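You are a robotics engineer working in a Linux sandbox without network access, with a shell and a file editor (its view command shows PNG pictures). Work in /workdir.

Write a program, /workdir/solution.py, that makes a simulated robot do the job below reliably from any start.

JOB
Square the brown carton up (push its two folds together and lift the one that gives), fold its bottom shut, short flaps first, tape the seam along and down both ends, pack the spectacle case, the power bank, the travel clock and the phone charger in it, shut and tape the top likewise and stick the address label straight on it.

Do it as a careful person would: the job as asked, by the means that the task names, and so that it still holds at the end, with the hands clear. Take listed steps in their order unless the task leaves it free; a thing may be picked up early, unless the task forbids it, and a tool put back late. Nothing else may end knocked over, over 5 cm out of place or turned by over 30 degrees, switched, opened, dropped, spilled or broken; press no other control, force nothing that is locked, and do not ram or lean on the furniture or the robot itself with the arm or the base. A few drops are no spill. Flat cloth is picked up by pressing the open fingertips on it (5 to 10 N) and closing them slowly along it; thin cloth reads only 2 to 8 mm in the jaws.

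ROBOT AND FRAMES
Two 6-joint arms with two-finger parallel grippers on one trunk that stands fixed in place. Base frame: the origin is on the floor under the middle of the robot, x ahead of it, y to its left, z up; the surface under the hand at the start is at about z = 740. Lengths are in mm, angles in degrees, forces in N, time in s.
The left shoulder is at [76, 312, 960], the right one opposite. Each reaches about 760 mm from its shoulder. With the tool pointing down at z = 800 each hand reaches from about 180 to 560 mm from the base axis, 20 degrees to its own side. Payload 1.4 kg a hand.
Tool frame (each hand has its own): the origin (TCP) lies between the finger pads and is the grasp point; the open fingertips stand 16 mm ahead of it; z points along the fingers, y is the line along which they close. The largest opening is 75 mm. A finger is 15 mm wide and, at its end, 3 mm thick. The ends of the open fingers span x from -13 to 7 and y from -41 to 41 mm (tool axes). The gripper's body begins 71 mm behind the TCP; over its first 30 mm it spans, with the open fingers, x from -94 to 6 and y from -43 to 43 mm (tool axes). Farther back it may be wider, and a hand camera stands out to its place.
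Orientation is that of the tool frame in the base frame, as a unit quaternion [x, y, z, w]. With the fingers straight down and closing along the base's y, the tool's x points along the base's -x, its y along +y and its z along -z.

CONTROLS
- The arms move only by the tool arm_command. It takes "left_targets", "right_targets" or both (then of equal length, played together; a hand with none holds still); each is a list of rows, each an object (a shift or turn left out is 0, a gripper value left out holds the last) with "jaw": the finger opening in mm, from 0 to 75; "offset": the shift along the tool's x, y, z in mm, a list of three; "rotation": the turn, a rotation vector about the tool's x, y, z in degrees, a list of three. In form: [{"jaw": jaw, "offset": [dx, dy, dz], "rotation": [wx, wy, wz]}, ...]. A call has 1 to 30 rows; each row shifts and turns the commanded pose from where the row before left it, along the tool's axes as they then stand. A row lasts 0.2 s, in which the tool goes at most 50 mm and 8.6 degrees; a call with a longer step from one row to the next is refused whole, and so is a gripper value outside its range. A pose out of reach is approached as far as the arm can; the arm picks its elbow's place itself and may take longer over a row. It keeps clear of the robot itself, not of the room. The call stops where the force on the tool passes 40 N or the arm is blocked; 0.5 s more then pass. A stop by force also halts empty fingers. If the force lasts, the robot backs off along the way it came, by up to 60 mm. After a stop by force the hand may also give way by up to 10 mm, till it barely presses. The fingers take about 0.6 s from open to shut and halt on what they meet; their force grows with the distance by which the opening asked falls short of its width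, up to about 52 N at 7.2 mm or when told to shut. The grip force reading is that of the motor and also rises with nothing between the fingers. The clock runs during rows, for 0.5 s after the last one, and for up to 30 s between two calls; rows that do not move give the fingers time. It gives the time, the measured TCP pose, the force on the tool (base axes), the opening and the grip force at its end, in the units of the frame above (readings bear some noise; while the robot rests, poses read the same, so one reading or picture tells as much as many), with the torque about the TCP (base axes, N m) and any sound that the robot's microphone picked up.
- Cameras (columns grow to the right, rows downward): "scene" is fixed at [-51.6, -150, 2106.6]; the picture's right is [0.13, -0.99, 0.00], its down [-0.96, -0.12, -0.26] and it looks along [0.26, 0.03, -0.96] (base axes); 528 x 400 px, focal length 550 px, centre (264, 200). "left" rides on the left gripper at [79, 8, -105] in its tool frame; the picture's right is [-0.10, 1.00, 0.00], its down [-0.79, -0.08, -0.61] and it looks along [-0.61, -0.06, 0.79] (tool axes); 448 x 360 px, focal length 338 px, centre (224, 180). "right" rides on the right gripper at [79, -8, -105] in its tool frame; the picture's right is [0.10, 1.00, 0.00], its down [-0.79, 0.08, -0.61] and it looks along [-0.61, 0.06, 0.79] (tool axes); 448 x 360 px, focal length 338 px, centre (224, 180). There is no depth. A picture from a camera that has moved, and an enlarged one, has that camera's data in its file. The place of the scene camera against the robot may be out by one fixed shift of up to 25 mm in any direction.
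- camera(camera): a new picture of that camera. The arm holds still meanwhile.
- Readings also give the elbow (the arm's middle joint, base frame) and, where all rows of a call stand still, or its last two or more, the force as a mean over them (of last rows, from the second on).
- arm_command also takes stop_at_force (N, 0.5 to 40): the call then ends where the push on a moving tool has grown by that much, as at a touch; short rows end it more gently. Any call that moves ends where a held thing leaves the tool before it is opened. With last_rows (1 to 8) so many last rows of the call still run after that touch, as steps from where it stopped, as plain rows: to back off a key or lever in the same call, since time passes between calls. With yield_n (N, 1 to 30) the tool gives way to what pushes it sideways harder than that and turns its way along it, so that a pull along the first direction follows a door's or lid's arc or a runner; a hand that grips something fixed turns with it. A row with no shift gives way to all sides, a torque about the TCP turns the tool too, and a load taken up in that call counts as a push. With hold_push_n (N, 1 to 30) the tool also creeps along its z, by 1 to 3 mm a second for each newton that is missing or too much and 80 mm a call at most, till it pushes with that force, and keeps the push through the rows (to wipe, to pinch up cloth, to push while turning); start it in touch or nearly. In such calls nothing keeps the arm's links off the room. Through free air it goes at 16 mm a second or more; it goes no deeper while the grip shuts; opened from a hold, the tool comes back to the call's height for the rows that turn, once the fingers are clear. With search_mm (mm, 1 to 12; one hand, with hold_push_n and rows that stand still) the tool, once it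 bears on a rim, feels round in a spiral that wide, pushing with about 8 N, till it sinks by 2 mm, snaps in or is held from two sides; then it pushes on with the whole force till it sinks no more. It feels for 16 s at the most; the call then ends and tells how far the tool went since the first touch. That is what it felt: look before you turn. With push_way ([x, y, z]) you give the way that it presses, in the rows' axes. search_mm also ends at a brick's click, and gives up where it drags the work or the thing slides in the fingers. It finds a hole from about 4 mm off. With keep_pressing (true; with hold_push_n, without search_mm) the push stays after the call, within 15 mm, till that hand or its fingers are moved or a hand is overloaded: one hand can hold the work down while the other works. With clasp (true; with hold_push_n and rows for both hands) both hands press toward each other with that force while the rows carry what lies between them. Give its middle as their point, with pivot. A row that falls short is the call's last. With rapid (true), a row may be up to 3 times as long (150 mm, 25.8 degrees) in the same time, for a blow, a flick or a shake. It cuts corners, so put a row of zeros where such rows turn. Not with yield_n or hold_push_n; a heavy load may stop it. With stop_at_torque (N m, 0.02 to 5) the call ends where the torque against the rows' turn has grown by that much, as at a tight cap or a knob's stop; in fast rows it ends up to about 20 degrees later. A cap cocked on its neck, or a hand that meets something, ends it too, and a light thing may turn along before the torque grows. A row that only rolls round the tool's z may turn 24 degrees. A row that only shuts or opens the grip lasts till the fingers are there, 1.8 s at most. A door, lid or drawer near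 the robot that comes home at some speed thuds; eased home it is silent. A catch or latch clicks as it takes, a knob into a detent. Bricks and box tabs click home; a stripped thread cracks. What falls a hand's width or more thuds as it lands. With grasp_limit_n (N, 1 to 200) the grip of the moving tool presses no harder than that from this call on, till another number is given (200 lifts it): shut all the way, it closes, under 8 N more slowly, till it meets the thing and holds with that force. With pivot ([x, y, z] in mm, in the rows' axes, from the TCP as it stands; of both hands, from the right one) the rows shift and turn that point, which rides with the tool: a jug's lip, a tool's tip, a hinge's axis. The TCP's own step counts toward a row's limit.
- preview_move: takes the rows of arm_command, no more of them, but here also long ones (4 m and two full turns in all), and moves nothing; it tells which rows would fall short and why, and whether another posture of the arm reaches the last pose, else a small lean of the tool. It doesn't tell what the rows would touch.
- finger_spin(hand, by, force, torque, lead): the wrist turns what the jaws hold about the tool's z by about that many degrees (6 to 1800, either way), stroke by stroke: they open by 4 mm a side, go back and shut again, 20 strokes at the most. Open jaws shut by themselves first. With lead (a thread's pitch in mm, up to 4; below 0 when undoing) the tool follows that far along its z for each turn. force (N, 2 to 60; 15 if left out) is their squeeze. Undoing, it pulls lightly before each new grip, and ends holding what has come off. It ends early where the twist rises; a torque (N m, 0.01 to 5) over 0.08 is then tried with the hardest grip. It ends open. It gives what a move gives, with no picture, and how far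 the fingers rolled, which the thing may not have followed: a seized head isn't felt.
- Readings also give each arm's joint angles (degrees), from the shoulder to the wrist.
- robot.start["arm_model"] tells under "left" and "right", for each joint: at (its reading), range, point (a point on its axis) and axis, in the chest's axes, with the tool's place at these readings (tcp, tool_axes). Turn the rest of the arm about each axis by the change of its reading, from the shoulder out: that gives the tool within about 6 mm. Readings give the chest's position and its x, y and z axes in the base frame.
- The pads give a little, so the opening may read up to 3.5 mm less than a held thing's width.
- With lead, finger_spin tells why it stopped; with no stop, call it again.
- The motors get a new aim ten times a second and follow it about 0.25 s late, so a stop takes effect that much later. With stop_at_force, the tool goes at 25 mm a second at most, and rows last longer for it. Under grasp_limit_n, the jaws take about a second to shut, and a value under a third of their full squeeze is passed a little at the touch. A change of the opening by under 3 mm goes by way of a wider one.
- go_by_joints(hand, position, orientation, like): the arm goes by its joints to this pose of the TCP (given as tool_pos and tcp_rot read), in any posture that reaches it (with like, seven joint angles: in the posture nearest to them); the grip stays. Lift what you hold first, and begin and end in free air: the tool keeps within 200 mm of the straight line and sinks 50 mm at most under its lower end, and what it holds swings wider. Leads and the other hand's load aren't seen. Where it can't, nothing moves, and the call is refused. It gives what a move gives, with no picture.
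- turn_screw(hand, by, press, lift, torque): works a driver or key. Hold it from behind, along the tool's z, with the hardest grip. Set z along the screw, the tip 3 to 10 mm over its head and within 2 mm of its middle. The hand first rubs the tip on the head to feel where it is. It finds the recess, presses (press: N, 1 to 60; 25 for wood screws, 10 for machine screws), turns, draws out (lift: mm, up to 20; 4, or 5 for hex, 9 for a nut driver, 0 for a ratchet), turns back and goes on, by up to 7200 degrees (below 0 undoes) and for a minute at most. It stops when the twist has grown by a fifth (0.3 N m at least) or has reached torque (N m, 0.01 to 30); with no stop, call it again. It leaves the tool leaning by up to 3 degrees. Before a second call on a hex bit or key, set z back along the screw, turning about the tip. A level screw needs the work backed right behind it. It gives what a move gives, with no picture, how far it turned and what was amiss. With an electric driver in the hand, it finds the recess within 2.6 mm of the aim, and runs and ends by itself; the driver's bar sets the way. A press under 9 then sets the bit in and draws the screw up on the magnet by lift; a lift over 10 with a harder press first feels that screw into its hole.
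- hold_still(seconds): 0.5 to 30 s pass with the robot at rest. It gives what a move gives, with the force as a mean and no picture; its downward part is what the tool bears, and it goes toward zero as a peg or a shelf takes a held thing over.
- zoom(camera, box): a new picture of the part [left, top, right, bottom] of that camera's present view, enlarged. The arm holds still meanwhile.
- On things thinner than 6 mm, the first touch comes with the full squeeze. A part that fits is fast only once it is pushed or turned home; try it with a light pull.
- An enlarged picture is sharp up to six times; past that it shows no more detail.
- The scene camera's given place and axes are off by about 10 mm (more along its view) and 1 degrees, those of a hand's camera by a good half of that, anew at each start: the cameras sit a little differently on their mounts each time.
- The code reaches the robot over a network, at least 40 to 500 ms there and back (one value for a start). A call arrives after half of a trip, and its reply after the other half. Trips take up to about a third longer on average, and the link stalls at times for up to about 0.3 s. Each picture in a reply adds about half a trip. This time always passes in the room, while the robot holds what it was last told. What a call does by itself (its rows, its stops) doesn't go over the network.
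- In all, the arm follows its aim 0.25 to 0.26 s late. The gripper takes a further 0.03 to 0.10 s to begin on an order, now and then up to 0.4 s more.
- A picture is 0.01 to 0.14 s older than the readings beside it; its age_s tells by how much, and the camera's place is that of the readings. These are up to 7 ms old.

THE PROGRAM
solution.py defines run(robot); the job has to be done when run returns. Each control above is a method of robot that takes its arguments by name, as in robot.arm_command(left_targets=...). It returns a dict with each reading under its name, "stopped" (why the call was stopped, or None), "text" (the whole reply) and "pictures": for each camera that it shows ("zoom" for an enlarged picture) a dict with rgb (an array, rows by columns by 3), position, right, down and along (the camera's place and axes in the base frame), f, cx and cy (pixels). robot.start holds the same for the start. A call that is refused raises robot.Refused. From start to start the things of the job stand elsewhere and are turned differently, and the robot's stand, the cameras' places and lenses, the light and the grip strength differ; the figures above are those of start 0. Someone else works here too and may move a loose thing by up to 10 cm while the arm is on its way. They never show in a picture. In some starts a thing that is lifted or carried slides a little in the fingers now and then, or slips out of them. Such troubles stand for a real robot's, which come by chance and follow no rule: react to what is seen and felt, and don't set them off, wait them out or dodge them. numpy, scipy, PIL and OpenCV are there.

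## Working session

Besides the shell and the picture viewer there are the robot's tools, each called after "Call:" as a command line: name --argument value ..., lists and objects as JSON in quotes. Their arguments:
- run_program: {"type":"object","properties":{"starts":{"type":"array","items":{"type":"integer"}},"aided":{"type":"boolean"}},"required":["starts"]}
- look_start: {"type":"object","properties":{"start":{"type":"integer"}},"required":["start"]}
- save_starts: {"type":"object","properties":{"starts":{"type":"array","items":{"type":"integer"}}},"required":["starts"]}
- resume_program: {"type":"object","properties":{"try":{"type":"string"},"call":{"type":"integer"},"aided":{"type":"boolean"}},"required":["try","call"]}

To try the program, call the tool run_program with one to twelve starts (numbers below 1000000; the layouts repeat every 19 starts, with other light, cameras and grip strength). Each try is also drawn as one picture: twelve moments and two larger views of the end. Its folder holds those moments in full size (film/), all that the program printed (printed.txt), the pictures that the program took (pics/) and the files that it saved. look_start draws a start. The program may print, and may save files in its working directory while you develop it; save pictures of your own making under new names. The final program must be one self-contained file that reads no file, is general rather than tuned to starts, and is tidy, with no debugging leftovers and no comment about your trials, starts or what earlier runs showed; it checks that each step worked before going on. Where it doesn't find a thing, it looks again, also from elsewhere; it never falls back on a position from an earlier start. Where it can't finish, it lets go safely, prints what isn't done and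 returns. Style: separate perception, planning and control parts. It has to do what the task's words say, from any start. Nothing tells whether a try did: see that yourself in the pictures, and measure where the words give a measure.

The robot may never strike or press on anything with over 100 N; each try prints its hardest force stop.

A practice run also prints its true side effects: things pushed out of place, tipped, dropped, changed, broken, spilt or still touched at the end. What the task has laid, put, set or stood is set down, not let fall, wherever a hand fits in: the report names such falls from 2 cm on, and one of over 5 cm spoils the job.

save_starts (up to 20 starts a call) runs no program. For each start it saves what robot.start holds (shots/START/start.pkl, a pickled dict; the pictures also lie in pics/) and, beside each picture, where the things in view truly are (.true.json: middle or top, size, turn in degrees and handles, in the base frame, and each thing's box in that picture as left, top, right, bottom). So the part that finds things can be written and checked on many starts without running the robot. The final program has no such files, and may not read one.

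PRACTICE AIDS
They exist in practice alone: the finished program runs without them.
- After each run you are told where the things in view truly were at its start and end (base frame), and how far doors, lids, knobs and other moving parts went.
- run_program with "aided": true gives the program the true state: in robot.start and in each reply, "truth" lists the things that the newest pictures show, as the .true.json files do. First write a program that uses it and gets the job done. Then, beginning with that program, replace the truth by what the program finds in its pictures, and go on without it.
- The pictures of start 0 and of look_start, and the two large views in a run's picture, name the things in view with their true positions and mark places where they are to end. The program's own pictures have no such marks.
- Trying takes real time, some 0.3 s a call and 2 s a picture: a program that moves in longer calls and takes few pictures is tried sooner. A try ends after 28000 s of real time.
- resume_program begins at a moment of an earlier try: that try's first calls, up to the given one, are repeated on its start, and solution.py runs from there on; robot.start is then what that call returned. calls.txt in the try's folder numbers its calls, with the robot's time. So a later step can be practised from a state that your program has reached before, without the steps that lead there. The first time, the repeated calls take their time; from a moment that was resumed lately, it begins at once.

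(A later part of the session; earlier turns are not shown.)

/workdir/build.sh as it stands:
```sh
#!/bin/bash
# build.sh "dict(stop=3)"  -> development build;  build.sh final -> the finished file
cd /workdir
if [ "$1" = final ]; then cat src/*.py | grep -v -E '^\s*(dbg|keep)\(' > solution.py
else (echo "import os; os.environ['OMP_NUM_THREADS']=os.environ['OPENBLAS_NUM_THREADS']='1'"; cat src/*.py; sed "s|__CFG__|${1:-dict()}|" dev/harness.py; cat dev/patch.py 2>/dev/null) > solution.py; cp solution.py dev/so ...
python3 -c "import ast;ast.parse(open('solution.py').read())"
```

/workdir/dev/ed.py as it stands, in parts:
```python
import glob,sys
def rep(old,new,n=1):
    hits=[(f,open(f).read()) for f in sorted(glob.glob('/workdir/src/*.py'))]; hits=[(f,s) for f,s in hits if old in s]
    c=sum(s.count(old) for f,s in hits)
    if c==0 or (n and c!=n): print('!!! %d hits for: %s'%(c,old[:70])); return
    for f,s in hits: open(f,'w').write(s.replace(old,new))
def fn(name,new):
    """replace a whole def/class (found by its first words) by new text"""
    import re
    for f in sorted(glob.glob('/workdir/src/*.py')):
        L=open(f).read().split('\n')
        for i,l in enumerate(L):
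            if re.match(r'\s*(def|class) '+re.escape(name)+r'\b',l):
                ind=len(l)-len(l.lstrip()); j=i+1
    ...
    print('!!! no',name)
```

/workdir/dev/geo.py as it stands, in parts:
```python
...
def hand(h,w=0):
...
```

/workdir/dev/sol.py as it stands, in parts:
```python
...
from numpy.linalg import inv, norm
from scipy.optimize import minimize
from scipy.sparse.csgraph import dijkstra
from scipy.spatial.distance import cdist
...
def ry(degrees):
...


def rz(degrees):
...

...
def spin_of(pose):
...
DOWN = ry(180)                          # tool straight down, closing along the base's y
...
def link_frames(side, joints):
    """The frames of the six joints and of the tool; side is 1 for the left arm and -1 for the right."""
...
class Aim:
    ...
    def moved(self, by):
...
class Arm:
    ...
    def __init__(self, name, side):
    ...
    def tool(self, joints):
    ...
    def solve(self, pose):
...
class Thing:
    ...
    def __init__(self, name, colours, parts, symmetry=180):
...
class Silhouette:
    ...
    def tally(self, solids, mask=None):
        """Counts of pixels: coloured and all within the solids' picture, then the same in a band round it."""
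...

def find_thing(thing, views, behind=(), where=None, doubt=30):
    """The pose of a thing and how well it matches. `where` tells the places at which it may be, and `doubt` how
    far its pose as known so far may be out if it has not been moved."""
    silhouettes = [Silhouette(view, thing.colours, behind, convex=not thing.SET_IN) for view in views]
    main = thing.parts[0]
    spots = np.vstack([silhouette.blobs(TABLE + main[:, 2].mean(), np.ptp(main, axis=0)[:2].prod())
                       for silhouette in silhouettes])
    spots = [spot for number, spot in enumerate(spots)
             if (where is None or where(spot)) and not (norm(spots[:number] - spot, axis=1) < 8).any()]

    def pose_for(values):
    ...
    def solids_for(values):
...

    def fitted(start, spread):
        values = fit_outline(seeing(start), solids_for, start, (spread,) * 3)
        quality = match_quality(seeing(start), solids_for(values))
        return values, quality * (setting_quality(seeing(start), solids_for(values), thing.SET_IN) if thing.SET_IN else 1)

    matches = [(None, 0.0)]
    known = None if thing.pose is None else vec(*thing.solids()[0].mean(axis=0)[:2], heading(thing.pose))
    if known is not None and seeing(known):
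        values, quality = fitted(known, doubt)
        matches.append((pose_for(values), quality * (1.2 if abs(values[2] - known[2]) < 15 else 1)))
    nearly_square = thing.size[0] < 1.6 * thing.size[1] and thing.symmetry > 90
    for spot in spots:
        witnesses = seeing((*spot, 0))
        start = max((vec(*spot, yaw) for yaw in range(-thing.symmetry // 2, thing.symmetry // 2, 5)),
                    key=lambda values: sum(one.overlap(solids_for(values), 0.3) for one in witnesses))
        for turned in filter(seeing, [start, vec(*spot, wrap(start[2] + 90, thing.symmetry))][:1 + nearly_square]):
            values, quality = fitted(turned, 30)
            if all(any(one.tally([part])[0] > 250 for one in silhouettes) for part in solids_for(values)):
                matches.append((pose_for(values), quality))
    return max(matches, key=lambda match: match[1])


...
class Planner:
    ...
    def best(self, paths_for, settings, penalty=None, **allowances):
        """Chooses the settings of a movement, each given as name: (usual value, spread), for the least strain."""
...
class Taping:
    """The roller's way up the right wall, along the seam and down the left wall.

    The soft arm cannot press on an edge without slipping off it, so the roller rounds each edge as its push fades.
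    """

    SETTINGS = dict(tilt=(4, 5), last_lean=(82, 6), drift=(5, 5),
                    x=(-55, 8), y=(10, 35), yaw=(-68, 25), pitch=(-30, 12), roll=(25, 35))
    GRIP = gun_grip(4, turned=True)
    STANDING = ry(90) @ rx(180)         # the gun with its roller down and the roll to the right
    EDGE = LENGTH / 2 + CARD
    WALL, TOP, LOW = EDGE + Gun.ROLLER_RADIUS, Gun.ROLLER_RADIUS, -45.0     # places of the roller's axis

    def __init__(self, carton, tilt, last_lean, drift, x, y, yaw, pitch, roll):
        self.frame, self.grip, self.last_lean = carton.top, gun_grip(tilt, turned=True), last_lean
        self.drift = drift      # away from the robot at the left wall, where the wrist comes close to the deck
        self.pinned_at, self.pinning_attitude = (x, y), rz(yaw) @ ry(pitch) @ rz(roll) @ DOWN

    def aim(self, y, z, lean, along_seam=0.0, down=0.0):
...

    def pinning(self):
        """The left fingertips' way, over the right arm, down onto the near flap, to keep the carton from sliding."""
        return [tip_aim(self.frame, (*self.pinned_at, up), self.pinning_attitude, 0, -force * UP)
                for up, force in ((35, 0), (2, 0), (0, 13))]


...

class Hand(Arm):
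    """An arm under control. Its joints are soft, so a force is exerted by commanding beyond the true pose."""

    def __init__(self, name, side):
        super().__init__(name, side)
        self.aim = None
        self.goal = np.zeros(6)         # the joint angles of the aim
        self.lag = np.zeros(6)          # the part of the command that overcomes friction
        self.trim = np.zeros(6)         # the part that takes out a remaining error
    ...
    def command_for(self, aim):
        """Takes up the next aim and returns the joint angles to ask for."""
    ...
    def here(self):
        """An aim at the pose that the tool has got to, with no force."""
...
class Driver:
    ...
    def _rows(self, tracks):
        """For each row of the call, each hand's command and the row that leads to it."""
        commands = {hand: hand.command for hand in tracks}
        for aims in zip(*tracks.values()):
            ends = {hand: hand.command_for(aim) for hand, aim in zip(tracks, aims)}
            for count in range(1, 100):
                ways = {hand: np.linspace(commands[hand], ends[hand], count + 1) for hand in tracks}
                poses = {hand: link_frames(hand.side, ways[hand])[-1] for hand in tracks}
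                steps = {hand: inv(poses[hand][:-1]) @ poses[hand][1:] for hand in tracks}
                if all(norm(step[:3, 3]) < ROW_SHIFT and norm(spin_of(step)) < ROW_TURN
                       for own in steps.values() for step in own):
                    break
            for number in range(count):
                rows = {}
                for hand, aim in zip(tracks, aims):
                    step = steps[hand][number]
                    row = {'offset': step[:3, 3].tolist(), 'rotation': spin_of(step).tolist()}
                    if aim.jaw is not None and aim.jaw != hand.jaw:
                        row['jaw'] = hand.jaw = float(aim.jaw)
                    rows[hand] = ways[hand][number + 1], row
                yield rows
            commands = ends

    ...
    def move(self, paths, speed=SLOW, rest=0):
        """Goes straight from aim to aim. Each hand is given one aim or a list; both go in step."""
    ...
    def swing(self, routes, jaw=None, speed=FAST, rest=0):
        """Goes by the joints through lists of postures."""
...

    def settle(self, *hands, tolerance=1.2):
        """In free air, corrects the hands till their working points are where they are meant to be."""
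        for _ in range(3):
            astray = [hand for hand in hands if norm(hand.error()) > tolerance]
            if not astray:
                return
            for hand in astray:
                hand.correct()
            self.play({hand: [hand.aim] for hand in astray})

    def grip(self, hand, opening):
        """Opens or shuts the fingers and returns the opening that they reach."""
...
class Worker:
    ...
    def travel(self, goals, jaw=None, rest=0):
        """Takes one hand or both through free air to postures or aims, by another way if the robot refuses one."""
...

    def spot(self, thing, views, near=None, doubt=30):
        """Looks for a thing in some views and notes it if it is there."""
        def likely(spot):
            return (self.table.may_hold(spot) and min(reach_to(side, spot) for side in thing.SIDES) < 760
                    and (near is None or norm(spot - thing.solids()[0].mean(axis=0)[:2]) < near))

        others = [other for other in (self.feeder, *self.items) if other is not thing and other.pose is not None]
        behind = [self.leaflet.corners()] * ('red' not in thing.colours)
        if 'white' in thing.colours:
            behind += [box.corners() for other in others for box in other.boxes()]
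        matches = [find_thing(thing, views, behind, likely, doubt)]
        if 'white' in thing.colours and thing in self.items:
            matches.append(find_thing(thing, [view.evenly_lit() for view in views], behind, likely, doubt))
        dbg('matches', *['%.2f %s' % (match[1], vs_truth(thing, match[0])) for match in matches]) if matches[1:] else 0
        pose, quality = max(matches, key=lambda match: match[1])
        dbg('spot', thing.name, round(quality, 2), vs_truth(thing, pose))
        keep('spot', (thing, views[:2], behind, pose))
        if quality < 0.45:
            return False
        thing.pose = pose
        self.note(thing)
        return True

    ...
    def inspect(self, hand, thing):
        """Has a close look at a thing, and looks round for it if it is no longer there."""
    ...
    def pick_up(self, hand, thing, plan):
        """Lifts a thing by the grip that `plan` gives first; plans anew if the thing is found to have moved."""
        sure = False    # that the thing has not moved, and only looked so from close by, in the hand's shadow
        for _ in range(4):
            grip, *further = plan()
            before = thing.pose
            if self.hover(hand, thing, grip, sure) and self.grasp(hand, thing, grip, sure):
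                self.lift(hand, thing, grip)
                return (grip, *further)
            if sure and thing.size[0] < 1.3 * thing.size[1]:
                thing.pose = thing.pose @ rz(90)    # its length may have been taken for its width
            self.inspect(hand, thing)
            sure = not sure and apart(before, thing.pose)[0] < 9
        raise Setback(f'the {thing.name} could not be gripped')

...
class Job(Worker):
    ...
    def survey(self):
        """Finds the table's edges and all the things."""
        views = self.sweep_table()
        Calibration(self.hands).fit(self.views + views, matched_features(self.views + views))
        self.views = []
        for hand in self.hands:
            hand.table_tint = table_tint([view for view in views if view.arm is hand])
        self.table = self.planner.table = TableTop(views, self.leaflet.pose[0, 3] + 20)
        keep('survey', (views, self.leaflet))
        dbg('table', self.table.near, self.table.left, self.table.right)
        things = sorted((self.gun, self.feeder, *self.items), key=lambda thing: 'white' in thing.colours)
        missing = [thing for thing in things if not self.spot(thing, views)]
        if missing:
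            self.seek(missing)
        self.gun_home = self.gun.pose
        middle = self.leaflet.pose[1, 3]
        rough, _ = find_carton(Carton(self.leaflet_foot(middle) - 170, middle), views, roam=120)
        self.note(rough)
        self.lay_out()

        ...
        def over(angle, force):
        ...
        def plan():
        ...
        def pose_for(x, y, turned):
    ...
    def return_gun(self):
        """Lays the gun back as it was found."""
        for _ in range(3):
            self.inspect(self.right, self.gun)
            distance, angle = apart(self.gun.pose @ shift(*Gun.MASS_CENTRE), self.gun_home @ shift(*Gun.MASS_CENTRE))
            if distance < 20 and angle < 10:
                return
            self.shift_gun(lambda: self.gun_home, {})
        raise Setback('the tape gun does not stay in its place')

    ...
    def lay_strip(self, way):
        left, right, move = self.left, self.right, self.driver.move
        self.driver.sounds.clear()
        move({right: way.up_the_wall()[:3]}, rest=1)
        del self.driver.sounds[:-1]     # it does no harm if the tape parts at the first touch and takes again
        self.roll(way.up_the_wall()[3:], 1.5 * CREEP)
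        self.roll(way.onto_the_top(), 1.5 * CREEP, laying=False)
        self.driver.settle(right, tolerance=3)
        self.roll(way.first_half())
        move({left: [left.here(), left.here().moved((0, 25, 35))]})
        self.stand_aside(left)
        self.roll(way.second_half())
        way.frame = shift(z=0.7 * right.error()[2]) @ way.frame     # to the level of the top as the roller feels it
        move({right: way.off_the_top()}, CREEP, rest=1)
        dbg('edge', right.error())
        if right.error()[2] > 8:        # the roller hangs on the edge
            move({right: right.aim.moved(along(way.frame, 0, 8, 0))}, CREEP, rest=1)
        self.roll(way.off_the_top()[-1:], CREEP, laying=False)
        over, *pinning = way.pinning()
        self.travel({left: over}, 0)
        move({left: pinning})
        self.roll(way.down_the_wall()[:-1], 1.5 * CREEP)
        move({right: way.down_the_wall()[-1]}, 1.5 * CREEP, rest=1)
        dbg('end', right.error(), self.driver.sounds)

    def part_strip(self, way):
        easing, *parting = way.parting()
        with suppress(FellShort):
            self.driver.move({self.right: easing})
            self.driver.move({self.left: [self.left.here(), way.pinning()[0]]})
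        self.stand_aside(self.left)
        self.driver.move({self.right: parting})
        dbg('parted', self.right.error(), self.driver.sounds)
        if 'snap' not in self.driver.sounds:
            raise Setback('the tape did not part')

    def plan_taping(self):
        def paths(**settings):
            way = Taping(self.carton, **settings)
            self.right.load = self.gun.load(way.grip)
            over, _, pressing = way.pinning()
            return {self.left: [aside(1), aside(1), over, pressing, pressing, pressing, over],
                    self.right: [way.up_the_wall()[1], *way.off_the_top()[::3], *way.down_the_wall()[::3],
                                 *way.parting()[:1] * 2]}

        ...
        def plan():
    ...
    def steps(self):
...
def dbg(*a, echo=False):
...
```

```bash
cd /workdir; grep -rl "fall short\|would fall" runs/0*/printed.txt 2>/dev/null | head -3; grep -rh "All .* rows\|would fall short\|can be reached" runs/0*/printed.txt runs/0*/log.txt 2>/dev/null | cut -c1-250 | head -5; python3 - <<'EOF'
import sys; sys.path.insert(0,'dev')
from ed import *
rep('''def find_thing(thing, views, behind=(), where=None, doubt=30):
    """The pose of a thing and how well it matches. `where` tells the places at which it may be, and `doubt` how
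    far its pose as known so far may be out if it has not been moved."""''','''def find_thing(thing, views, behind=(), where=None, doubt=None):
    """The pose of a thing and how well it matches. `where` tells the places at which it may be. Each of its parts
    has to be seen, unless it is where it was, give or take a `doubt`."""''')
rep('''        values, quality = fitted(known, doubt)
        matches.append((pose_for(values), quality * (1.2 if abs(values[2] - known[2]) < 15 else 1)))
''','''        values, quality = fitted(known, doubt or 30)
        if doubt or all_seen(values):
            matches.append((pose_for(values), quality * (1.2 if abs(values[2] - known[2]) < 15 else 1)))
''')
rep('''            if all(any(one.tally([part])[0] > 250 for one in silhouettes) for part in solids_for(values)):
''','''            if all_seen(values):
''')
rep('''    def fitted(start, spread):''','''    def all_seen(values):
        return all(any(one.tally([part])[0] > 250 for one in silhouettes) for part in solids_for(values))

    def fitted(start, spread):''')
rep("def spot(self, thing, views, near=None, doubt=30):","def spot(self, thing, views, near=None, doubt=None):")
rep('''        self.gun_home = self.gun.pose
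''','''        self.inspect(self.right, self.gun)
        self.gun_home = self.gun.pose
''')
rep('''        sure = False    # that the thing''','''        if self.failures > 1:
            self.inspect(hand, thing)
        sure = False    # that the thing''')
rep('''    SETTINGS = dict(tilt=(4, 5), last_lean=(82, 6), drift=(5, 5),
                    x=(-55, 8), y=(10, 35), yaw=(-68, 25), pitch=(-30, 12), roll=(25, 35))
''','''    PINNING = dict(x=(-55, 8), y=(10, 35), yaw=(-68, 25), pitch=(-30, 12), roll=(25, 35))
    SETTINGS = dict(tilt=(4, 5), last_lean=(82, 6), drift=(5, 5), **PINNING)
''')
rep("def __init__(self, carton, tilt, last_lean, drift, x, y, yaw, pitch, roll):","def __init__(self, carton, tilt, last_lean, drift, **pinning):")
rep("        self.pinned_at, self.pinning_attitude = (x, y), rz(yaw) @ ry(pitch) @ rz(roll) @ DOWN\n","        self.planned_pinning = pinning\n")
rep('''    def pinning(self):''','''    def pinning(self, x, y, yaw, pitch, roll):''')
rep("(*self.pinned_at, up), self.pinning_attitude, 0,","(x, y, up), rz(yaw) @ ry(pitch) @ rz(roll) @ DOWN, 0,")
rep("            over, _, pressing = way.pinning()\n","            over, _, pressing = way.pinning(**way.planned_pinning)\n")
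rep("[self.left.here(), way.pinning()[0]]","[self.left.here(), way.pinning(**way.planned_pinning)[0]]")
rep('''        over, *pinning = way.pinning()
        self.travel({left: over}, 0)
        move({left: pinning})
''','''        self.pin_carton(way)
''')
rep('''    def part_strip(self, way):''','''    def pin_carton(self, way):
        """Presses the left fingertips on the top, by a way past the right arm that the robot's guard allows."""
        left, settings, plans = self.left, way.planned_pinning, []
        self.driver.grip(left, 0)
        for _ in range(6):
            over, *further = way.pinning(**settings)
            with suppress(Setback):
                route = self.planner.route(left, left.solve(over.pose), 0)
                plans.append((self.driver.would_miss(left, route, further), route, settings))
                dbg('pin', plans[-1][0], settings)
                if plans[-1][0] < 4:
                    break
            others = {name: (self.rng.normal(usual, spread / 2), spread) for name, (usual, spread) in way.PINNING.items()}
            settings, _ = self.planner.best(lambda **chosen: {left: way.pinning(**chosen)}, others, touching=('carton',))
        _, route, way.planned_pinning = min(plans, key=lambda plan: plan[0])
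        self.driver.swing({left: route})
        self.driver.move({left: way.pinning(**way.planned_pinning)[1:]})

    def part_strip(self, way):''')
rep('''                    step = steps[hand][number]
                    row = {'offset': step[:3, 3].tolist(), 'rotation': spin_of(step).tolist()}
''','''                    row = row_for(steps[hand][number])
''')
rep('''class Hand(Arm):''','''def row_for(step):
    return {'offset': step[:3, 3].tolist(), 'rotation': spin_of(step).tolist()}


class Hand(Arm):''')
rep('''    def settle(self, *hands''','''    def would_miss(self, hand, route, aims):
        """By how much the robot foresees that a hand would fall short on a swing and some further aims."""
        postures = interp1d(np.linspace(0, 1, len(route) + 1), [hand.goal, *route], axis=0)(np.linspace(0, 1, 25))
        trial = copy(hand)
        commands = [hand.command] + [trial.command_for(aim) for aim in [*map(Aim, hand.tool(postures[1:])), *aims]]
        poses = link_frames(hand.side, np.array(commands))[-1]
        reply = self.robot.preview_move(**{f'{hand.name}_targets': [*map(row_for, inv(poses[:-1]) @ poses[1:])]})
        dbg('preview', reply['text'][:600])
        return max(map(float, re.findall(r'short by ([\\d.]+) mm', reply['text'])), default=0.0)

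    def settle(self, *hands''')
rep("from scipy.optimize import minimize\n","from scipy.interpolate import interp1d\nfrom scipy.optimize import minimize\n")
EOF
./build.sh "dict(stop=9, state='/workdir/runs/115_start156/state_8.pkl')"; grep -n "find_thing(" src/*.py | cut -c1-150
```

```text
runs/005_start9/printed.txt
right hand would fall short: row 2 (row 2: joint 2 at its end (1 is at the shoulder); short by 47.0 mm and 0.0 degrees; no clear posture reaches the last pose from here)
src/45_finding.py:177:def find_thing(thing, views, behind=(), where=None, doubt=None):
src/65_handling.py:93:        matches = [find_thing(thing, views, behind, likely, doubt)]
src/65_handling.py:95:            matches.append(find_thing(thing, [view.evenly_lit() for view in views], behind, likely, doubt))
src/70_job.py:603:        pose, quality = find_thing(label, self.carton_views, where=lambda spot: norm(spot - label.pose[:2, 3]) < 60)
```

Call:
resume_program --try "115_start156" --call 216 --aided true

```text
start 156: the program ran to its end; ended at 631 s after 75 calls; force stops 0; side effects: none; picture: runs/116_start156/film.png
truly, at the start (base frame, mm): spectacle case middle [428.0, 152.0, 757.0], turned -109.0 degrees; brown carton inside top [326.0, -250.0, 818.0], turned -101.0 degrees; power bank middle [299.0, -6.0, 751.0], turned 149.0 degrees; travel clock middle [418.0, -35.0, 753.0], turned 119.0 degrees; phone charger middle [609.0, 191.0, 754.0], turned -96.0 degrees; address label middle [589.0, 67.0, 815.0], turned -86.0 degrees; brown carton left wall middle [376.0, -225.0, 748.0], turned to 2.0 degrees (shut 90.0, open 0.0); brown carton left bottom flap middle [293.0, -208.0, 748.0], turned to 0.0 degrees (shut 90.0, open 0.0); brown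 carton front bottom flap middle [282.0, -242.0, 742.0], turned to 0.0 degrees (shut 90.0, open 0.0); brown carton left top flap middle [460.0, -241.0, 748.0], turned to 0.0 degrees (shut 90.0, open 0.0); brown carton front top flap middle [457.0, -276.0, 742.0], turned to 0.0 degrees (shut 90.0, open 0.0); brown carton back wall middle [340.0, -406.0, 751.0], turned to 178.0 degrees (shut 90.0, open 0.0); carton leaflet middle [598.0, -236.0, 883.0], turned -87.0 degrees; brown carton back bottom flap middle [253.0, -389.0, 751.0], turned to 0.0 degrees (shut 90.0, open 0.0); brown carton back top flap middle [427.0, -423.0, 751.0], turned to 0.0 degrees (shut 90.0, open 0.0); brown carton right wall middle [333.0, -441.0, 744.0], turned to 2.0 degrees (shut 90.0, open 0.0)
truly, at the end (base frame, mm): brown carton middle [344.0, -118.0, 866.0], turned -91.0 degrees; spectacle case middle [428.0, 152.0, 757.0], turned -109.0 degrees; brown carton inside top [421.0, -120.0, 911.0], turned -91.0 degrees; power bank middle [300.0, 232.0, 751.0], turned 1.0 degrees; travel clock middle [418.0, 257.0, 753.0], turned -1.0 degrees; phone charger middle [609.0, 191.0, 754.0], turned -96.0 degrees; address label middle [589.0, 67.0, 815.0], turned -86.0 degrees; brown carton right bottom flap middle [418.0, -191.0, 911.0], turned to 93.6 degrees (shut 90.0, open 0.0); brown carton front bottom flap middle [382.0, -119.0, 917.0], turned to 90.4 degrees (shut 90.0, open 0.0); brown carton left bottom flap middle [424.0, -44.0, 911.0], turned to 93.9 degrees (shut 90.0, open 0.0); brown carton right wall middle [418.0, -229.0, 866.0], turned to 91.8 degrees (shut 90.0, open 0.0); brown carton left wall middle [423.0, -6.0, 866.0], turned to 91.8 degrees (shut 90.0, open 0.0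); brown carton back bottom flap middle [459.0, -116.0, 917.0], turned to 90.3 degrees (shut 90.0, open 0.0); brown carton back wall middle [498.0, -117.0, 866.0], turned to 88.2 degrees (shut 90.0, open 0.0); brown carton right top flap middle [418.0, -229.0, 782.0], turned to 0.0 degrees (shut 90.0, open 0.0); brown carton left top flap middle [423.0, -6.0, 782.0], turned to 1.1 degrees (shut 90.0, open 0.0)
truly, parts that move: brown carton left wall turns from 90 (shut) to 0 (open) degrees: 2 at the start, 2 to 135 on the way, 91.8 at the end; brown carton left bottom flap turns from 90 (shut) to 0 (open) degrees: 0 at the start, 0 to 155.8 on the way, 93.9 at the end; brown carton front bottom flap turns from 90 (shut) to 0 (open) degrees: 0 at the start, -0.1 to 90.5 on the way, 90.4 at the end; brown carton left top flap turns from 90 (shut) to 0 (open) degrees: 0 at the start, 0 to 1.8 on the way, 1.1 at the end; brown carton front top flap turns from 90 (shut) to 0 (open) degrees: 0 at the start, -0.6 to 0.9 on the way, -0.1 at the end; brown carton back wall turns from 90 (shut) to 0 (open) degrees: 178 at the start, 45 to 178 on the way, 88.2 at the end; brown carton back bottom flap turns from 90 (shut) to 0 (open) degrees: 0 at the start, 0 to 90.5 on the way, 90.3 at the end; brown carton back top flap turns from 90 (shut) to 0 (open) degrees: 0 at the start, 0 to 1.9 on the way, 1.4 at the end
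9@291 real 431 cpu 5
```

```bash
cd /workdir && dev/g 116 156 "pin|preview" 400 | head -40; cat build.sh; ls runs | tail -20
```

```text
# 237 taping {tilt=2.7 last_lean=80.2 drift=4.7 x=-55.8 y=14.5 yaw=-72.3 pitch=-26.2 roll=21.5} 0.3 
# 268 preview every row is in reach
# 268 pin 0.0 {x=-55.8 y=14.5 yaw=-72.3 pitch=-26.2 roll=21.5}
#!/bin/bash
# build.sh "dict(stop=3)"  -> development build;  build.sh final -> the finished file
cd /workdir
if [ "$1" = final ]; then cat src/*.py | grep -v -E '^\s*(dbg|keep)\(' > solution.py
else (echo "import os; os.environ['OMP_NUM_THREADS']=os.environ['OPENBLAS_NUM_THREADS']='1'"; cat src/*.py; sed "s|__CFG__|${1:-dict()}|" dev/harness.py; cat dev/patch.py 2>/dev/null) > solution.py; cp solution.py dev/sol.py; fi
python3 -c "import ast;ast.parse(open('solution.py').read())"
112_start140
112_start141
112_start142
112_start143
112_start144
112_start145
112_start155
113_start143
114_start143
115_start143
115_start146
115_start147
115_start148
115_start149
115_start151
115_start153
115_start156
115_start157
115_start158
116_start156
```

```bash
cd /workdir && diff -r dev/src_115 src
```

```text
diff -r dev/src_115/10_geometry.py src/10_geometry.py
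14a15
> from scipy.interpolate import interp1d
diff -r dev/src_115/45_finding.py src/45_finding.py
111,112c111,112
<     def overlap(self, solids):
<         """The area of the solids' picture that has the colours, less that which has not."""
---
>     def overlap(self, solids, against=1.0):
>         """The area of the solids' picture that has the colours, less a share of that which has not."""
117c117
<         return self.votes[canvas > 0].sum()
---
>         return np.maximum(self.votes[canvas > 0], -against).sum()
177,179c177,179
< def find_thing(thing, views, behind=(), where=None, doubt=30):
<     """The pose of a thing and how well it matches. `where` tells the places at which it may be, and `doubt` how
<     far its pose as known so far may be out if it has not been moved."""
---
> def find_thing(thing, views, behind=(), where=None, doubt=None):
>     """The pose of a thing and how well it matches. `where` tells the places at which it may be. Each of its parts
>     has to be seen, unless it is where it was, give or take a `doubt`."""
195a196,198
>     def all_seen(values):
>         return all(any(one.tally([part])[0] > 250 for one in silhouettes) for part in solids_for(values))
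> 
204,205c207,209
<         values, quality = fitted(known, doubt)
<         matches.append((pose_for(values), quality * (1.2 if abs(values[2] - known[2]) < 15 else 1)))
---
>         values, quality = fitted(known, doubt or 30)
>         if doubt or all_seen(values):
>             matches.append((pose_for(values), quality * (1.2 if abs(values[2] - known[2]) < 15 else 1)))
209,210c213,214
<         start = max((vec(*spot, yaw) for yaw in range(-thing.symmetry // 2, thing.symmetry // 2, 10)),
<                     key=lambda values: sum(one.overlap(solids_for(values)) for one in witnesses))
---
>         start = max((vec(*spot, yaw) for yaw in range(-thing.symmetry // 2, thing.symmetry // 2, 5)),
>                     key=lambda values: sum(one.overlap(solids_for(values), 0.3) for one in witnesses))
213c217
<             if all(any((view.covered([part]) & ~view.hidden).sum() > 300 for view in views) for part in solids_for(values)):
---
>             if all_seen(values):
diff -r dev/src_115/55_movements.py src/55_movements.py
264,265c264,265
<     SETTINGS = dict(tilt=(4, 5), last_lean=(82, 6), drift=(5, 5),
<                     x=(-55, 8), y=(10, 35), yaw=(-68, 25), pitch=(-30, 12), roll=(25, 35))
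---
>     PINNING = dict(x=(-55, 8), y=(10, 35), yaw=(-68, 25), pitch=(-30, 12), roll=(25, 35))
>     SETTINGS = dict(tilt=(4, 5), last_lean=(82, 6), drift=(5, 5), **PINNING)
271c271
<     def __init__(self, carton, tilt, last_lean, drift, x, y, yaw, pitch, roll):
---
>     def __init__(self, carton, tilt, last_lean, drift, **pinning):
274c274
<         self.pinned_at, self.pinning_attitude = (x, y), rz(yaw) @ ry(pitch) @ rz(roll) @ DOWN
---
>         self.planned_pinning = pinning
315c315
<     def pinning(self):
---
>     def pinning(self, x, y, yaw, pitch, roll):
317c317
<         return [tip_aim(self.frame, (*self.pinned_at, up), self.pinning_attitude, 0, -force * UP)
---
>         return [tip_aim(self.frame, (x, y, up), rz(yaw) @ ry(pitch) @ rz(roll) @ DOWN, 0, -force * UP)
diff -r dev/src_115/60_control.py src/60_control.py
9a10,13
> def row_for(step):
>     return {'offset': step[:3, 3].tolist(), 'rotation': spin_of(step).tolist()}
> 
> 
116,117c120
<                     step = steps[hand][number]
<                     row = {'offset': step[:3, 3].tolist(), 'rotation': spin_of(step).tolist()}
---
>                     row = row_for(steps[hand][number])
177a181,190
> 
>     def would_miss(self, hand, route, aims):
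>         """By how much the robot foresees that a hand would fall short on a swing and some further aims."""
>         postures = interp1d(np.linspace(0, 1, len(route) + 1), [hand.goal, *route], axis=0)(np.linspace(0, 1, 25))
>         trial = copy(hand)
>         commands = [hand.command] + [trial.command_for(aim) for aim in [*map(Aim, hand.tool(postures[1:])), *aims]]
>         poses = link_frames(hand.side, np.array(commands))[-1]
>         reply = self.robot.preview_move(**{f'{hand.name}_targets': [*map(row_for, inv(poses[:-1]) @ poses[1:])]})
>         dbg('preview', reply['text'][:600])
>         return max(map(float, re.findall(r'short by ([\d.]+) mm', reply['text'])), default=0.0)
diff -r dev/src_115/65_handling.py src/65_handling.py
83c83
<     def spot(self, thing, views, near=None, doubt=30):
---
>     def spot(self, thing, views, near=None, doubt=None):
290a291,292
>         if self.failures > 1:
>             self.inspect(hand, thing)
diff -r dev/src_115/70_job.py src/70_job.py
60a61
>         self.inspect(self.right, self.gun)
410,412c411
<         over, *pinning = way.pinning()
<         self.travel({left: over}, 0)
<         move({left: pinning})
---
>         self.pin_carton(way)
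416a416,433
>     def pin_carton(self, way):
>         """Presses the left fingertips on the top, by a way past the right arm that the robot's guard allows."""
>         left, settings, plans = self.left, way.planned_pinning, []
>         self.driver.grip(left, 0)
>         for _ in range(6):
>             over, *further = way.pinning(**settings)
>             with suppress(Setback):
>                 route = self.planner.route(left, left.solve(over.pose), 0)
>                 plans.append((self.driver.would_miss(left, route, further), route, settings))
>                 dbg('pin', plans[-1][0], settings)
>                 if plans[-1][0] < 4:
>                     break
>             others = {name: (self.rng.normal(usual, spread / 2), spread) for name, (usual, spread) in way.PINNING.items()}
>             settings, _ = self.planner.best(lambda **chosen: {left: way.pinning(**chosen)}, others, touching=('carton',))
>         _, route, way.planned_pinning = min(plans, key=lambda plan: plan[0])
>         self.driver.swing({left: route})
>         self.driver.move({left: way.pinning(**way.planned_pinning)[1:]})
> 
421c438
<             self.driver.move({self.left: [self.left.here(), way.pinning()[0]]})
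---
>             self.driver.move({self.left: [self.left.here(), way.pinning(**way.planned_pinning)[0]]})
432c449
<             over, _, pressing = way.pinning()
---
>             over, _, pressing = way.pinning(**way.planned_pinning)
```

```bash
cd /workdir && ./build.sh final && python3 dev/lint.py; grep -n "dbg\|keep(" solution.py; wc -l solution.py; cp -r src dev/src_117; cp solution.py dev/final_117.py; python3 -c "
for s in range(190,230): print(s, s%19, end=' | ')"
```

```text
unused var side 1443 stance
unused var angle 1443 stance
2859 solution.py
190 0 | 191 1 | 192 2 | 193 3 | 194 4 | 195 5 | 196 6 | 197 7 | 198 8 | 199 9 | 200 10 | 201 11 | 202 12 | 203 13 | 204 14 | 205 15 | 206 16 | 207 17 | 208 18 | 209 0 | 210 1 | 211 2 | 212 3 | 213 4 | 214 5 | 215 6 | 216 7 | 217 8 | 218 9 | 219 10 | 220 11 | 221 12 | 222 13 | 223 14 | 224 15 | 225 16 | 226 17 | 227 18 | 228 0 | 229 1 | 
```

Call:
run_program --starts '[190,191,192,193,194,195,196,200,202,203,205,207]'

```text
start 190: the program ran to its end; ended at 1836 s after 824 calls; force stops 0; side effects: none; picture: runs/117_start190/film.png
truly, at the start (base frame, mm): brown carton middle [270.0, -113.0, 742.0], turned -85.0 degrees; spectacle case middle [346.0, 208.0, 757.0], turned -148.0 degrees; brown carton inside top [226.0, -117.0, 818.0], turned -85.0 degrees; power bank middle [306.0, 68.0, 751.0], turned -61.0 degrees; travel clock middle [428.0, 79.0, 753.0], turned 6.0 degrees; phone charger middle [523.0, 230.0, 754.0], turned -112.0 degrees; address label middle [530.0, 94.0, 815.0], turned -96.0 degrees; brown carton front top flap middle [359.0, -105.0, 742.0], turned to 0.0 degrees (shut 90.0, open 0.0); brown carton back top flap middle [372.0, -254.0, 751.0],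 turned to 0.0 degrees (shut 90.0, open 0.0); brown carton left top flap middle [352.0, -70.0, 748.0], turned to 0.0 degrees (shut 90.0, open 0.0); carton leaflet middle [569.0, -210.0, 883.0], turned -90.0 degrees; brown carton back wall middle [283.0, -262.0, 751.0], turned to 178.0 degrees (shut 90.0, open 0.0); brown carton left wall middle [267.0, -78.0, 748.0], turned to 2.0 degrees (shut 90.0, open 0.0); brown carton back bottom flap middle [195.0, -270.0, 751.0], turned to 0.0 degrees (shut 90.0, open 0.0); brown carton left bottom flap middle [183.0, -85.0, 748.0], turned to 0.0 degrees (shut 90.0, open 0.0); label feeder middle [556.0, 91.0, 777.0], turned -96.0 degrees
truly, at the end (base frame, mm): brown carton middle [481.0, -114.0, 792.0], turned -87.0 degrees; address label middle [371.0, -110.0, 845.0], turned -178.0 degrees; brown carton right top flap middle [408.0, -191.0, 839.0], turned to 90.0 degrees (shut 90.0, open 0.0); brown carton right wall middle [409.0, -229.0, 792.0], turned to 90.0 degrees (shut 90.0, open 0.0); brown carton back top flap middle [366.0, -119.0, 843.0], turned to 90.3 degrees (shut 90.0, open 0.0); red tape gun middle [413.0, -532.0, 769.0], turned 13.0 degrees; brown carton back wall middle [328.0, -121.0, 792.0], turned to 90.0 degrees (shut 90.0, open 0.0); brown carton front top flap middle [443.0, -116.0, 843.0], turned to 90.2 degrees (shut 90.0, open 0.0); carton leaflet middle [569.0, -210.0, 883.0], turned -90.0 degrees; brown carton left top flap middle [401.0, -44.0, 839.0], turned to 90.0 degrees (shut 90.0, open 0.0); brown carton left wall middle [399.0, -6.0, 792.0], turned to 90.0 degrees (shut 90.0, open 0.0)
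truly, parts that move: brown carton front top flap turns from 90 (shut) to 0 (open) degrees: 0 at the start, -1.5 to 90.3 on the way, 90.2 at the end; brown carton back top flap turns from 90 (shut) to 0 (open) degrees: 0 at the start, 0 to 90.3 on the way, 90.3 at the end; brown carton left top flap turns from 90 (shut) to 0 (open) degrees: 0 at the start, 0 to 138.6 on the way, 90 at the end; brown carton back wall turns from 90 (shut) to 0 (open) degrees: 178 at the start, 45 to 178 on the way, 90 at the end; brown carton left wall turns from 90 (shut) to 0 (open) degrees: 2 at the start, 2 to 135 on the way, 90 at the end; brown carton back bottom flap turns from 90 (shut) to 0 (open) degrees: 0 at the start, 0 to 90.6 on the way, 90 at the end; brown carton left bottom flap turns from 90 (shut) to 0 (open) degrees: 0 at the start, 0 to 156.1 on the way, 89.7 at the end; brown carton front bottom flap turns from 90 (shut) to 0 (open) degrees: 0 at the start, 0 to 90.6 on the way, 90.3 at the end
Setback: stopped in row 13 (left hand): the held thing left the tool; the commanded pose is now the measured one
Setback: the tape did not run on
Setback: the tape did not run on
The carton is packed, taped and labelled.

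start 191: the program ran to its end; ended at 1522 s after 671 calls; force stops 0; side effects: none; picture: runs/117_start191/film.png
truly, at the start (base frame, mm): spectacle case middle [398.0, 141.0, 757.0], turned -165.0 degrees; brown carton inside top [395.0, -245.0, 818.0], turned -90.0 degrees; power bank middle [323.0, 7.0, 751.0], turned 71.0 degrees; travel clock middle [463.0, -38.0, 753.0], turned -99.0 degrees; phone charger middle [500.0, 135.0, 754.0], turned 37.0 degrees; address label middle [610.0, 20.0, 815.0], turned -90.0 degrees; brown carton left bottom flap middle [355.0, -210.0, 748.0], turned to 0.0 degrees (shut 90.0, open 0.0); brown carton front bottom flap middle [351.0, -245.0, 742.0], turned to 0.0 degrees (shut 90.0, open 0.0); brown carton left wall middle [440.0, -210.0, 748.0], turned to 2.0 degrees (shut 90.0, open 0.0); brown carton back bottom flap middle [351.0, -395.0, 751.0], turned to 0.0 degrees (shut 90.0, open 0.0); brown carton left top flap middle [525.0, -210.0, 748.0], turned to 0.0 degrees (shut 90.0, open 0.0); brown carton back wall middle [440.0, -395.0, 751.0], turned to 178.0 degrees (shut 90.0, open 0.0); brown carton front top flap middle [529.0, -245.0, 742.0], turned to 0.0 degrees (shut 90.0, open 0.0); brown carton back top flap middle [529.0, -395.0, 751.0], turned to 0.0 degrees (shut 90.0, open 0.0); carton leaflet middle [668.0, -310.0, 883.0], turned -90.0 degrees
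truly, at the end (base frame, mm): brown carton middle [492.0, -117.0, 792.0], turned -88.0 degrees; address label middle [390.0, -112.0, 845.0], turned -178.0 degrees; brown carton right top flap middle [417.0, -194.0, 839.0], turned to 90.0 degrees (shut 90.0, open 0.0); brown carton right wall middle [418.0, -232.0, 792.0], turned to 89.6 degrees (shut 90.0, open 0.0); brown carton back top flap middle [376.0, -122.0, 843.0], turned to 90.3 degrees (shut 90.0, open 0.0); brown carton back wall middle [338.0, -123.0, 792.0], turned to 90.4 degrees (shut 90.0, open 0.0); brown carton front top flap middle [454.0, -118.0, 843.0], turned to 90.2 degrees (shut 90.0, open 0.0); brown carton left top flap middle [413.0, -46.0, 839.0], turned to 90.0 degrees (shut 90.0, open 0.0); red tape gun middle [480.0, -640.0, 769.0], turned 5.0 degrees; carton leaflet middle [668.0, -310.0, 883.0], turned -90.0 degrees
truly, parts that move: brown carton left bottom flap turns from 90 (shut) to 0 (open) degrees: 0 at the start, 0 to 155.1 on the way, 89.7 at the end; brown carton front bottom flap turns from 90 (shut) to 0 (open) degrees: 0 at the start, 0 to 90.5 on the way, 90 at the end; brown carton left wall turns from 90 (shut) to 0 (open) degrees: 2 at the start, 2 to 135 on the way, 89.6 at the end; brown carton back bottom flap turns from 90 (shut) to 0 (open) degrees: 0 at the start, 0 to 90.5 on the way, 90 at the end; brown carton left top flap turns from 90 (shut) to 0 (open) degrees: 0 at the start, 0 to 138.6 on the way, 90 at the end; brown carton back wall turns from 90 (shut) to 0 (open) degrees: 178 at the start, 45 to 178 on the way, 90.4 at the end; brown carton front top flap turns from 90 (shut) to 0 (open) degrees: 0 at the start, -1.1 to 90.3 on the way, 90.2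 at the end; brown carton back top flap turns from 90 (shut) to 0 (open) degrees: 0 at the start, -0.6 to 90.3 on the way, 90.3 at the end
The carton is packed, taped and labelled.

start 192: the program ran to its end; ended at 1605 s after 663 calls; force stops 0; side effects: none; picture: runs/117_start192/film.png
truly, at the start (base frame, mm): spectacle case middle [317.0, 196.0, 757.0], turned -174.0 degrees; brown carton inside top [295.0, -145.0, 818.0], turned -90.0 degrees; power bank middle [221.0, 102.0, 751.0], turned -84.0 degrees; travel clock middle [412.0, 9.0, 753.0], turned -96.0 degrees; phone charger middle [345.0, 87.0, 754.0], turned 76.0 degrees; address label middle [510.0, 120.0, 815.0], turned -90.0 degrees; brown carton left wall middle [340.0, -110.0, 748.0], turned to 2.0 degrees (shut 90.0, open 0.0); brown carton left top flap middle [425.0, -110.0, 748.0], turned to 0.0 degrees (shut 90.0, open 0.0); brown carton front top flap middle [429.0, -145.0, 742.0], turned to 0.0 degrees (shut 90.0, open 0.0); carton leaflet middle [569.0, -210.0, 883.0], turned -90.0 degrees; brown carton left bottom flap middle [255.0, -110.0, 748.0], turned to 0.0 degrees (shut 90.0, open 0.0); brown carton front bottom flap middle [251.0, -145.0, 742.0], turned to 0.0 degrees (shut 90.0, open 0.0); brown carton back wall middle [340.0, -295.0, 751.0], turned to 178.0 degrees (shut 90.0, open 0.0); brown carton back top flap middle [429.0, -295.0, 751.0], turned to 0.0 degrees (shut 90.0, open 0.0); brown carton back bottom flap middle [251.0, -295.0, 751.0], turned to 0.0 degrees (shut 90.0, open 0.0); brown carton right wall middle [340.0, -330.0, 744.0], turned to 2.0 degrees (shut 90.0, open 0.0)
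truly, at the end (base frame, mm): brown carton middle [481.0, -120.0, 792.0], turned -90.0 degrees; address label middle [377.0, -116.0, 845.0], turned -179.0 degrees; brown carton right top flap middle [404.0, -195.0, 839.0], turned to 90.0 degrees (shut 90.0, open 0.0); brown carton right wall middle [405.0, -233.0, 792.0], turned to 89.3 degrees (shut 90.0, open 0.0); brown carton back top flap middle [366.0, -123.0, 843.0], turned to 90.3 degrees (shut 90.0, open 0.0); red tape gun middle [389.0, -544.0, 769.0], turned 5.0 degrees; brown carton back wall middle [327.0, -123.0, 792.0], turned to 90.7 degrees (shut 90.0, open 0.0); brown carton front top flap middle [443.0, -121.0, 843.0], turned to 90.3 degrees (shut 90.0, open 0.0); carton leaflet middle [569.0, -210.0, 883.0], turned -90.0 degrees; brown carton left top flap middle [404.0, -48.0, 836.0], turned to 94.9 degrees (shut 90.0, open 0.0)
truly, parts that move: brown carton left wall turns from 90 (shut) to 0 (open) degrees: 2 at the start, 2 to 135 on the way, 89.3 at the end; brown carton left top flap turns from 90 (shut) to 0 (open) degrees: 0 at the start, 0 to 157.4 on the way, 94.9 at the end; brown carton front top flap turns from 90 (shut) to 0 (open) degrees: 0 at the start, -3.3 to 90.6 on the way, 90.3 at the end; brown carton left bottom flap turns from 90 (shut) to 0 (open) degrees: 0 at the start, 0 to 156.3 on the way, 89.7 at the end; brown carton front bottom flap turns from 90 (shut) to 0 (open) degrees: 0 at the start, 0 to 90.6 on the way, 90 at the end; brown carton back wall turns from 90 (shut) to 0 (open) degrees: 178 at the start, 45 to 178 on the way, 90.7 at the end; brown carton back top flap turns from 90 (shut) to 0 (open) degrees: 0 at the start, 0 to 90.5 on the way, 90.3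 at the end; brown carton back bottom flap turns from 90 (shut) to 0 (open) degrees: 0 at the start, 0 to 90.6 on the way, 90 at the end
The carton is packed, taped and labelled.

start 193: the program ran to its end; ended at 1659 s after 747 calls; force stops 0; side effects: none; picture: runs/117_start193/film.png
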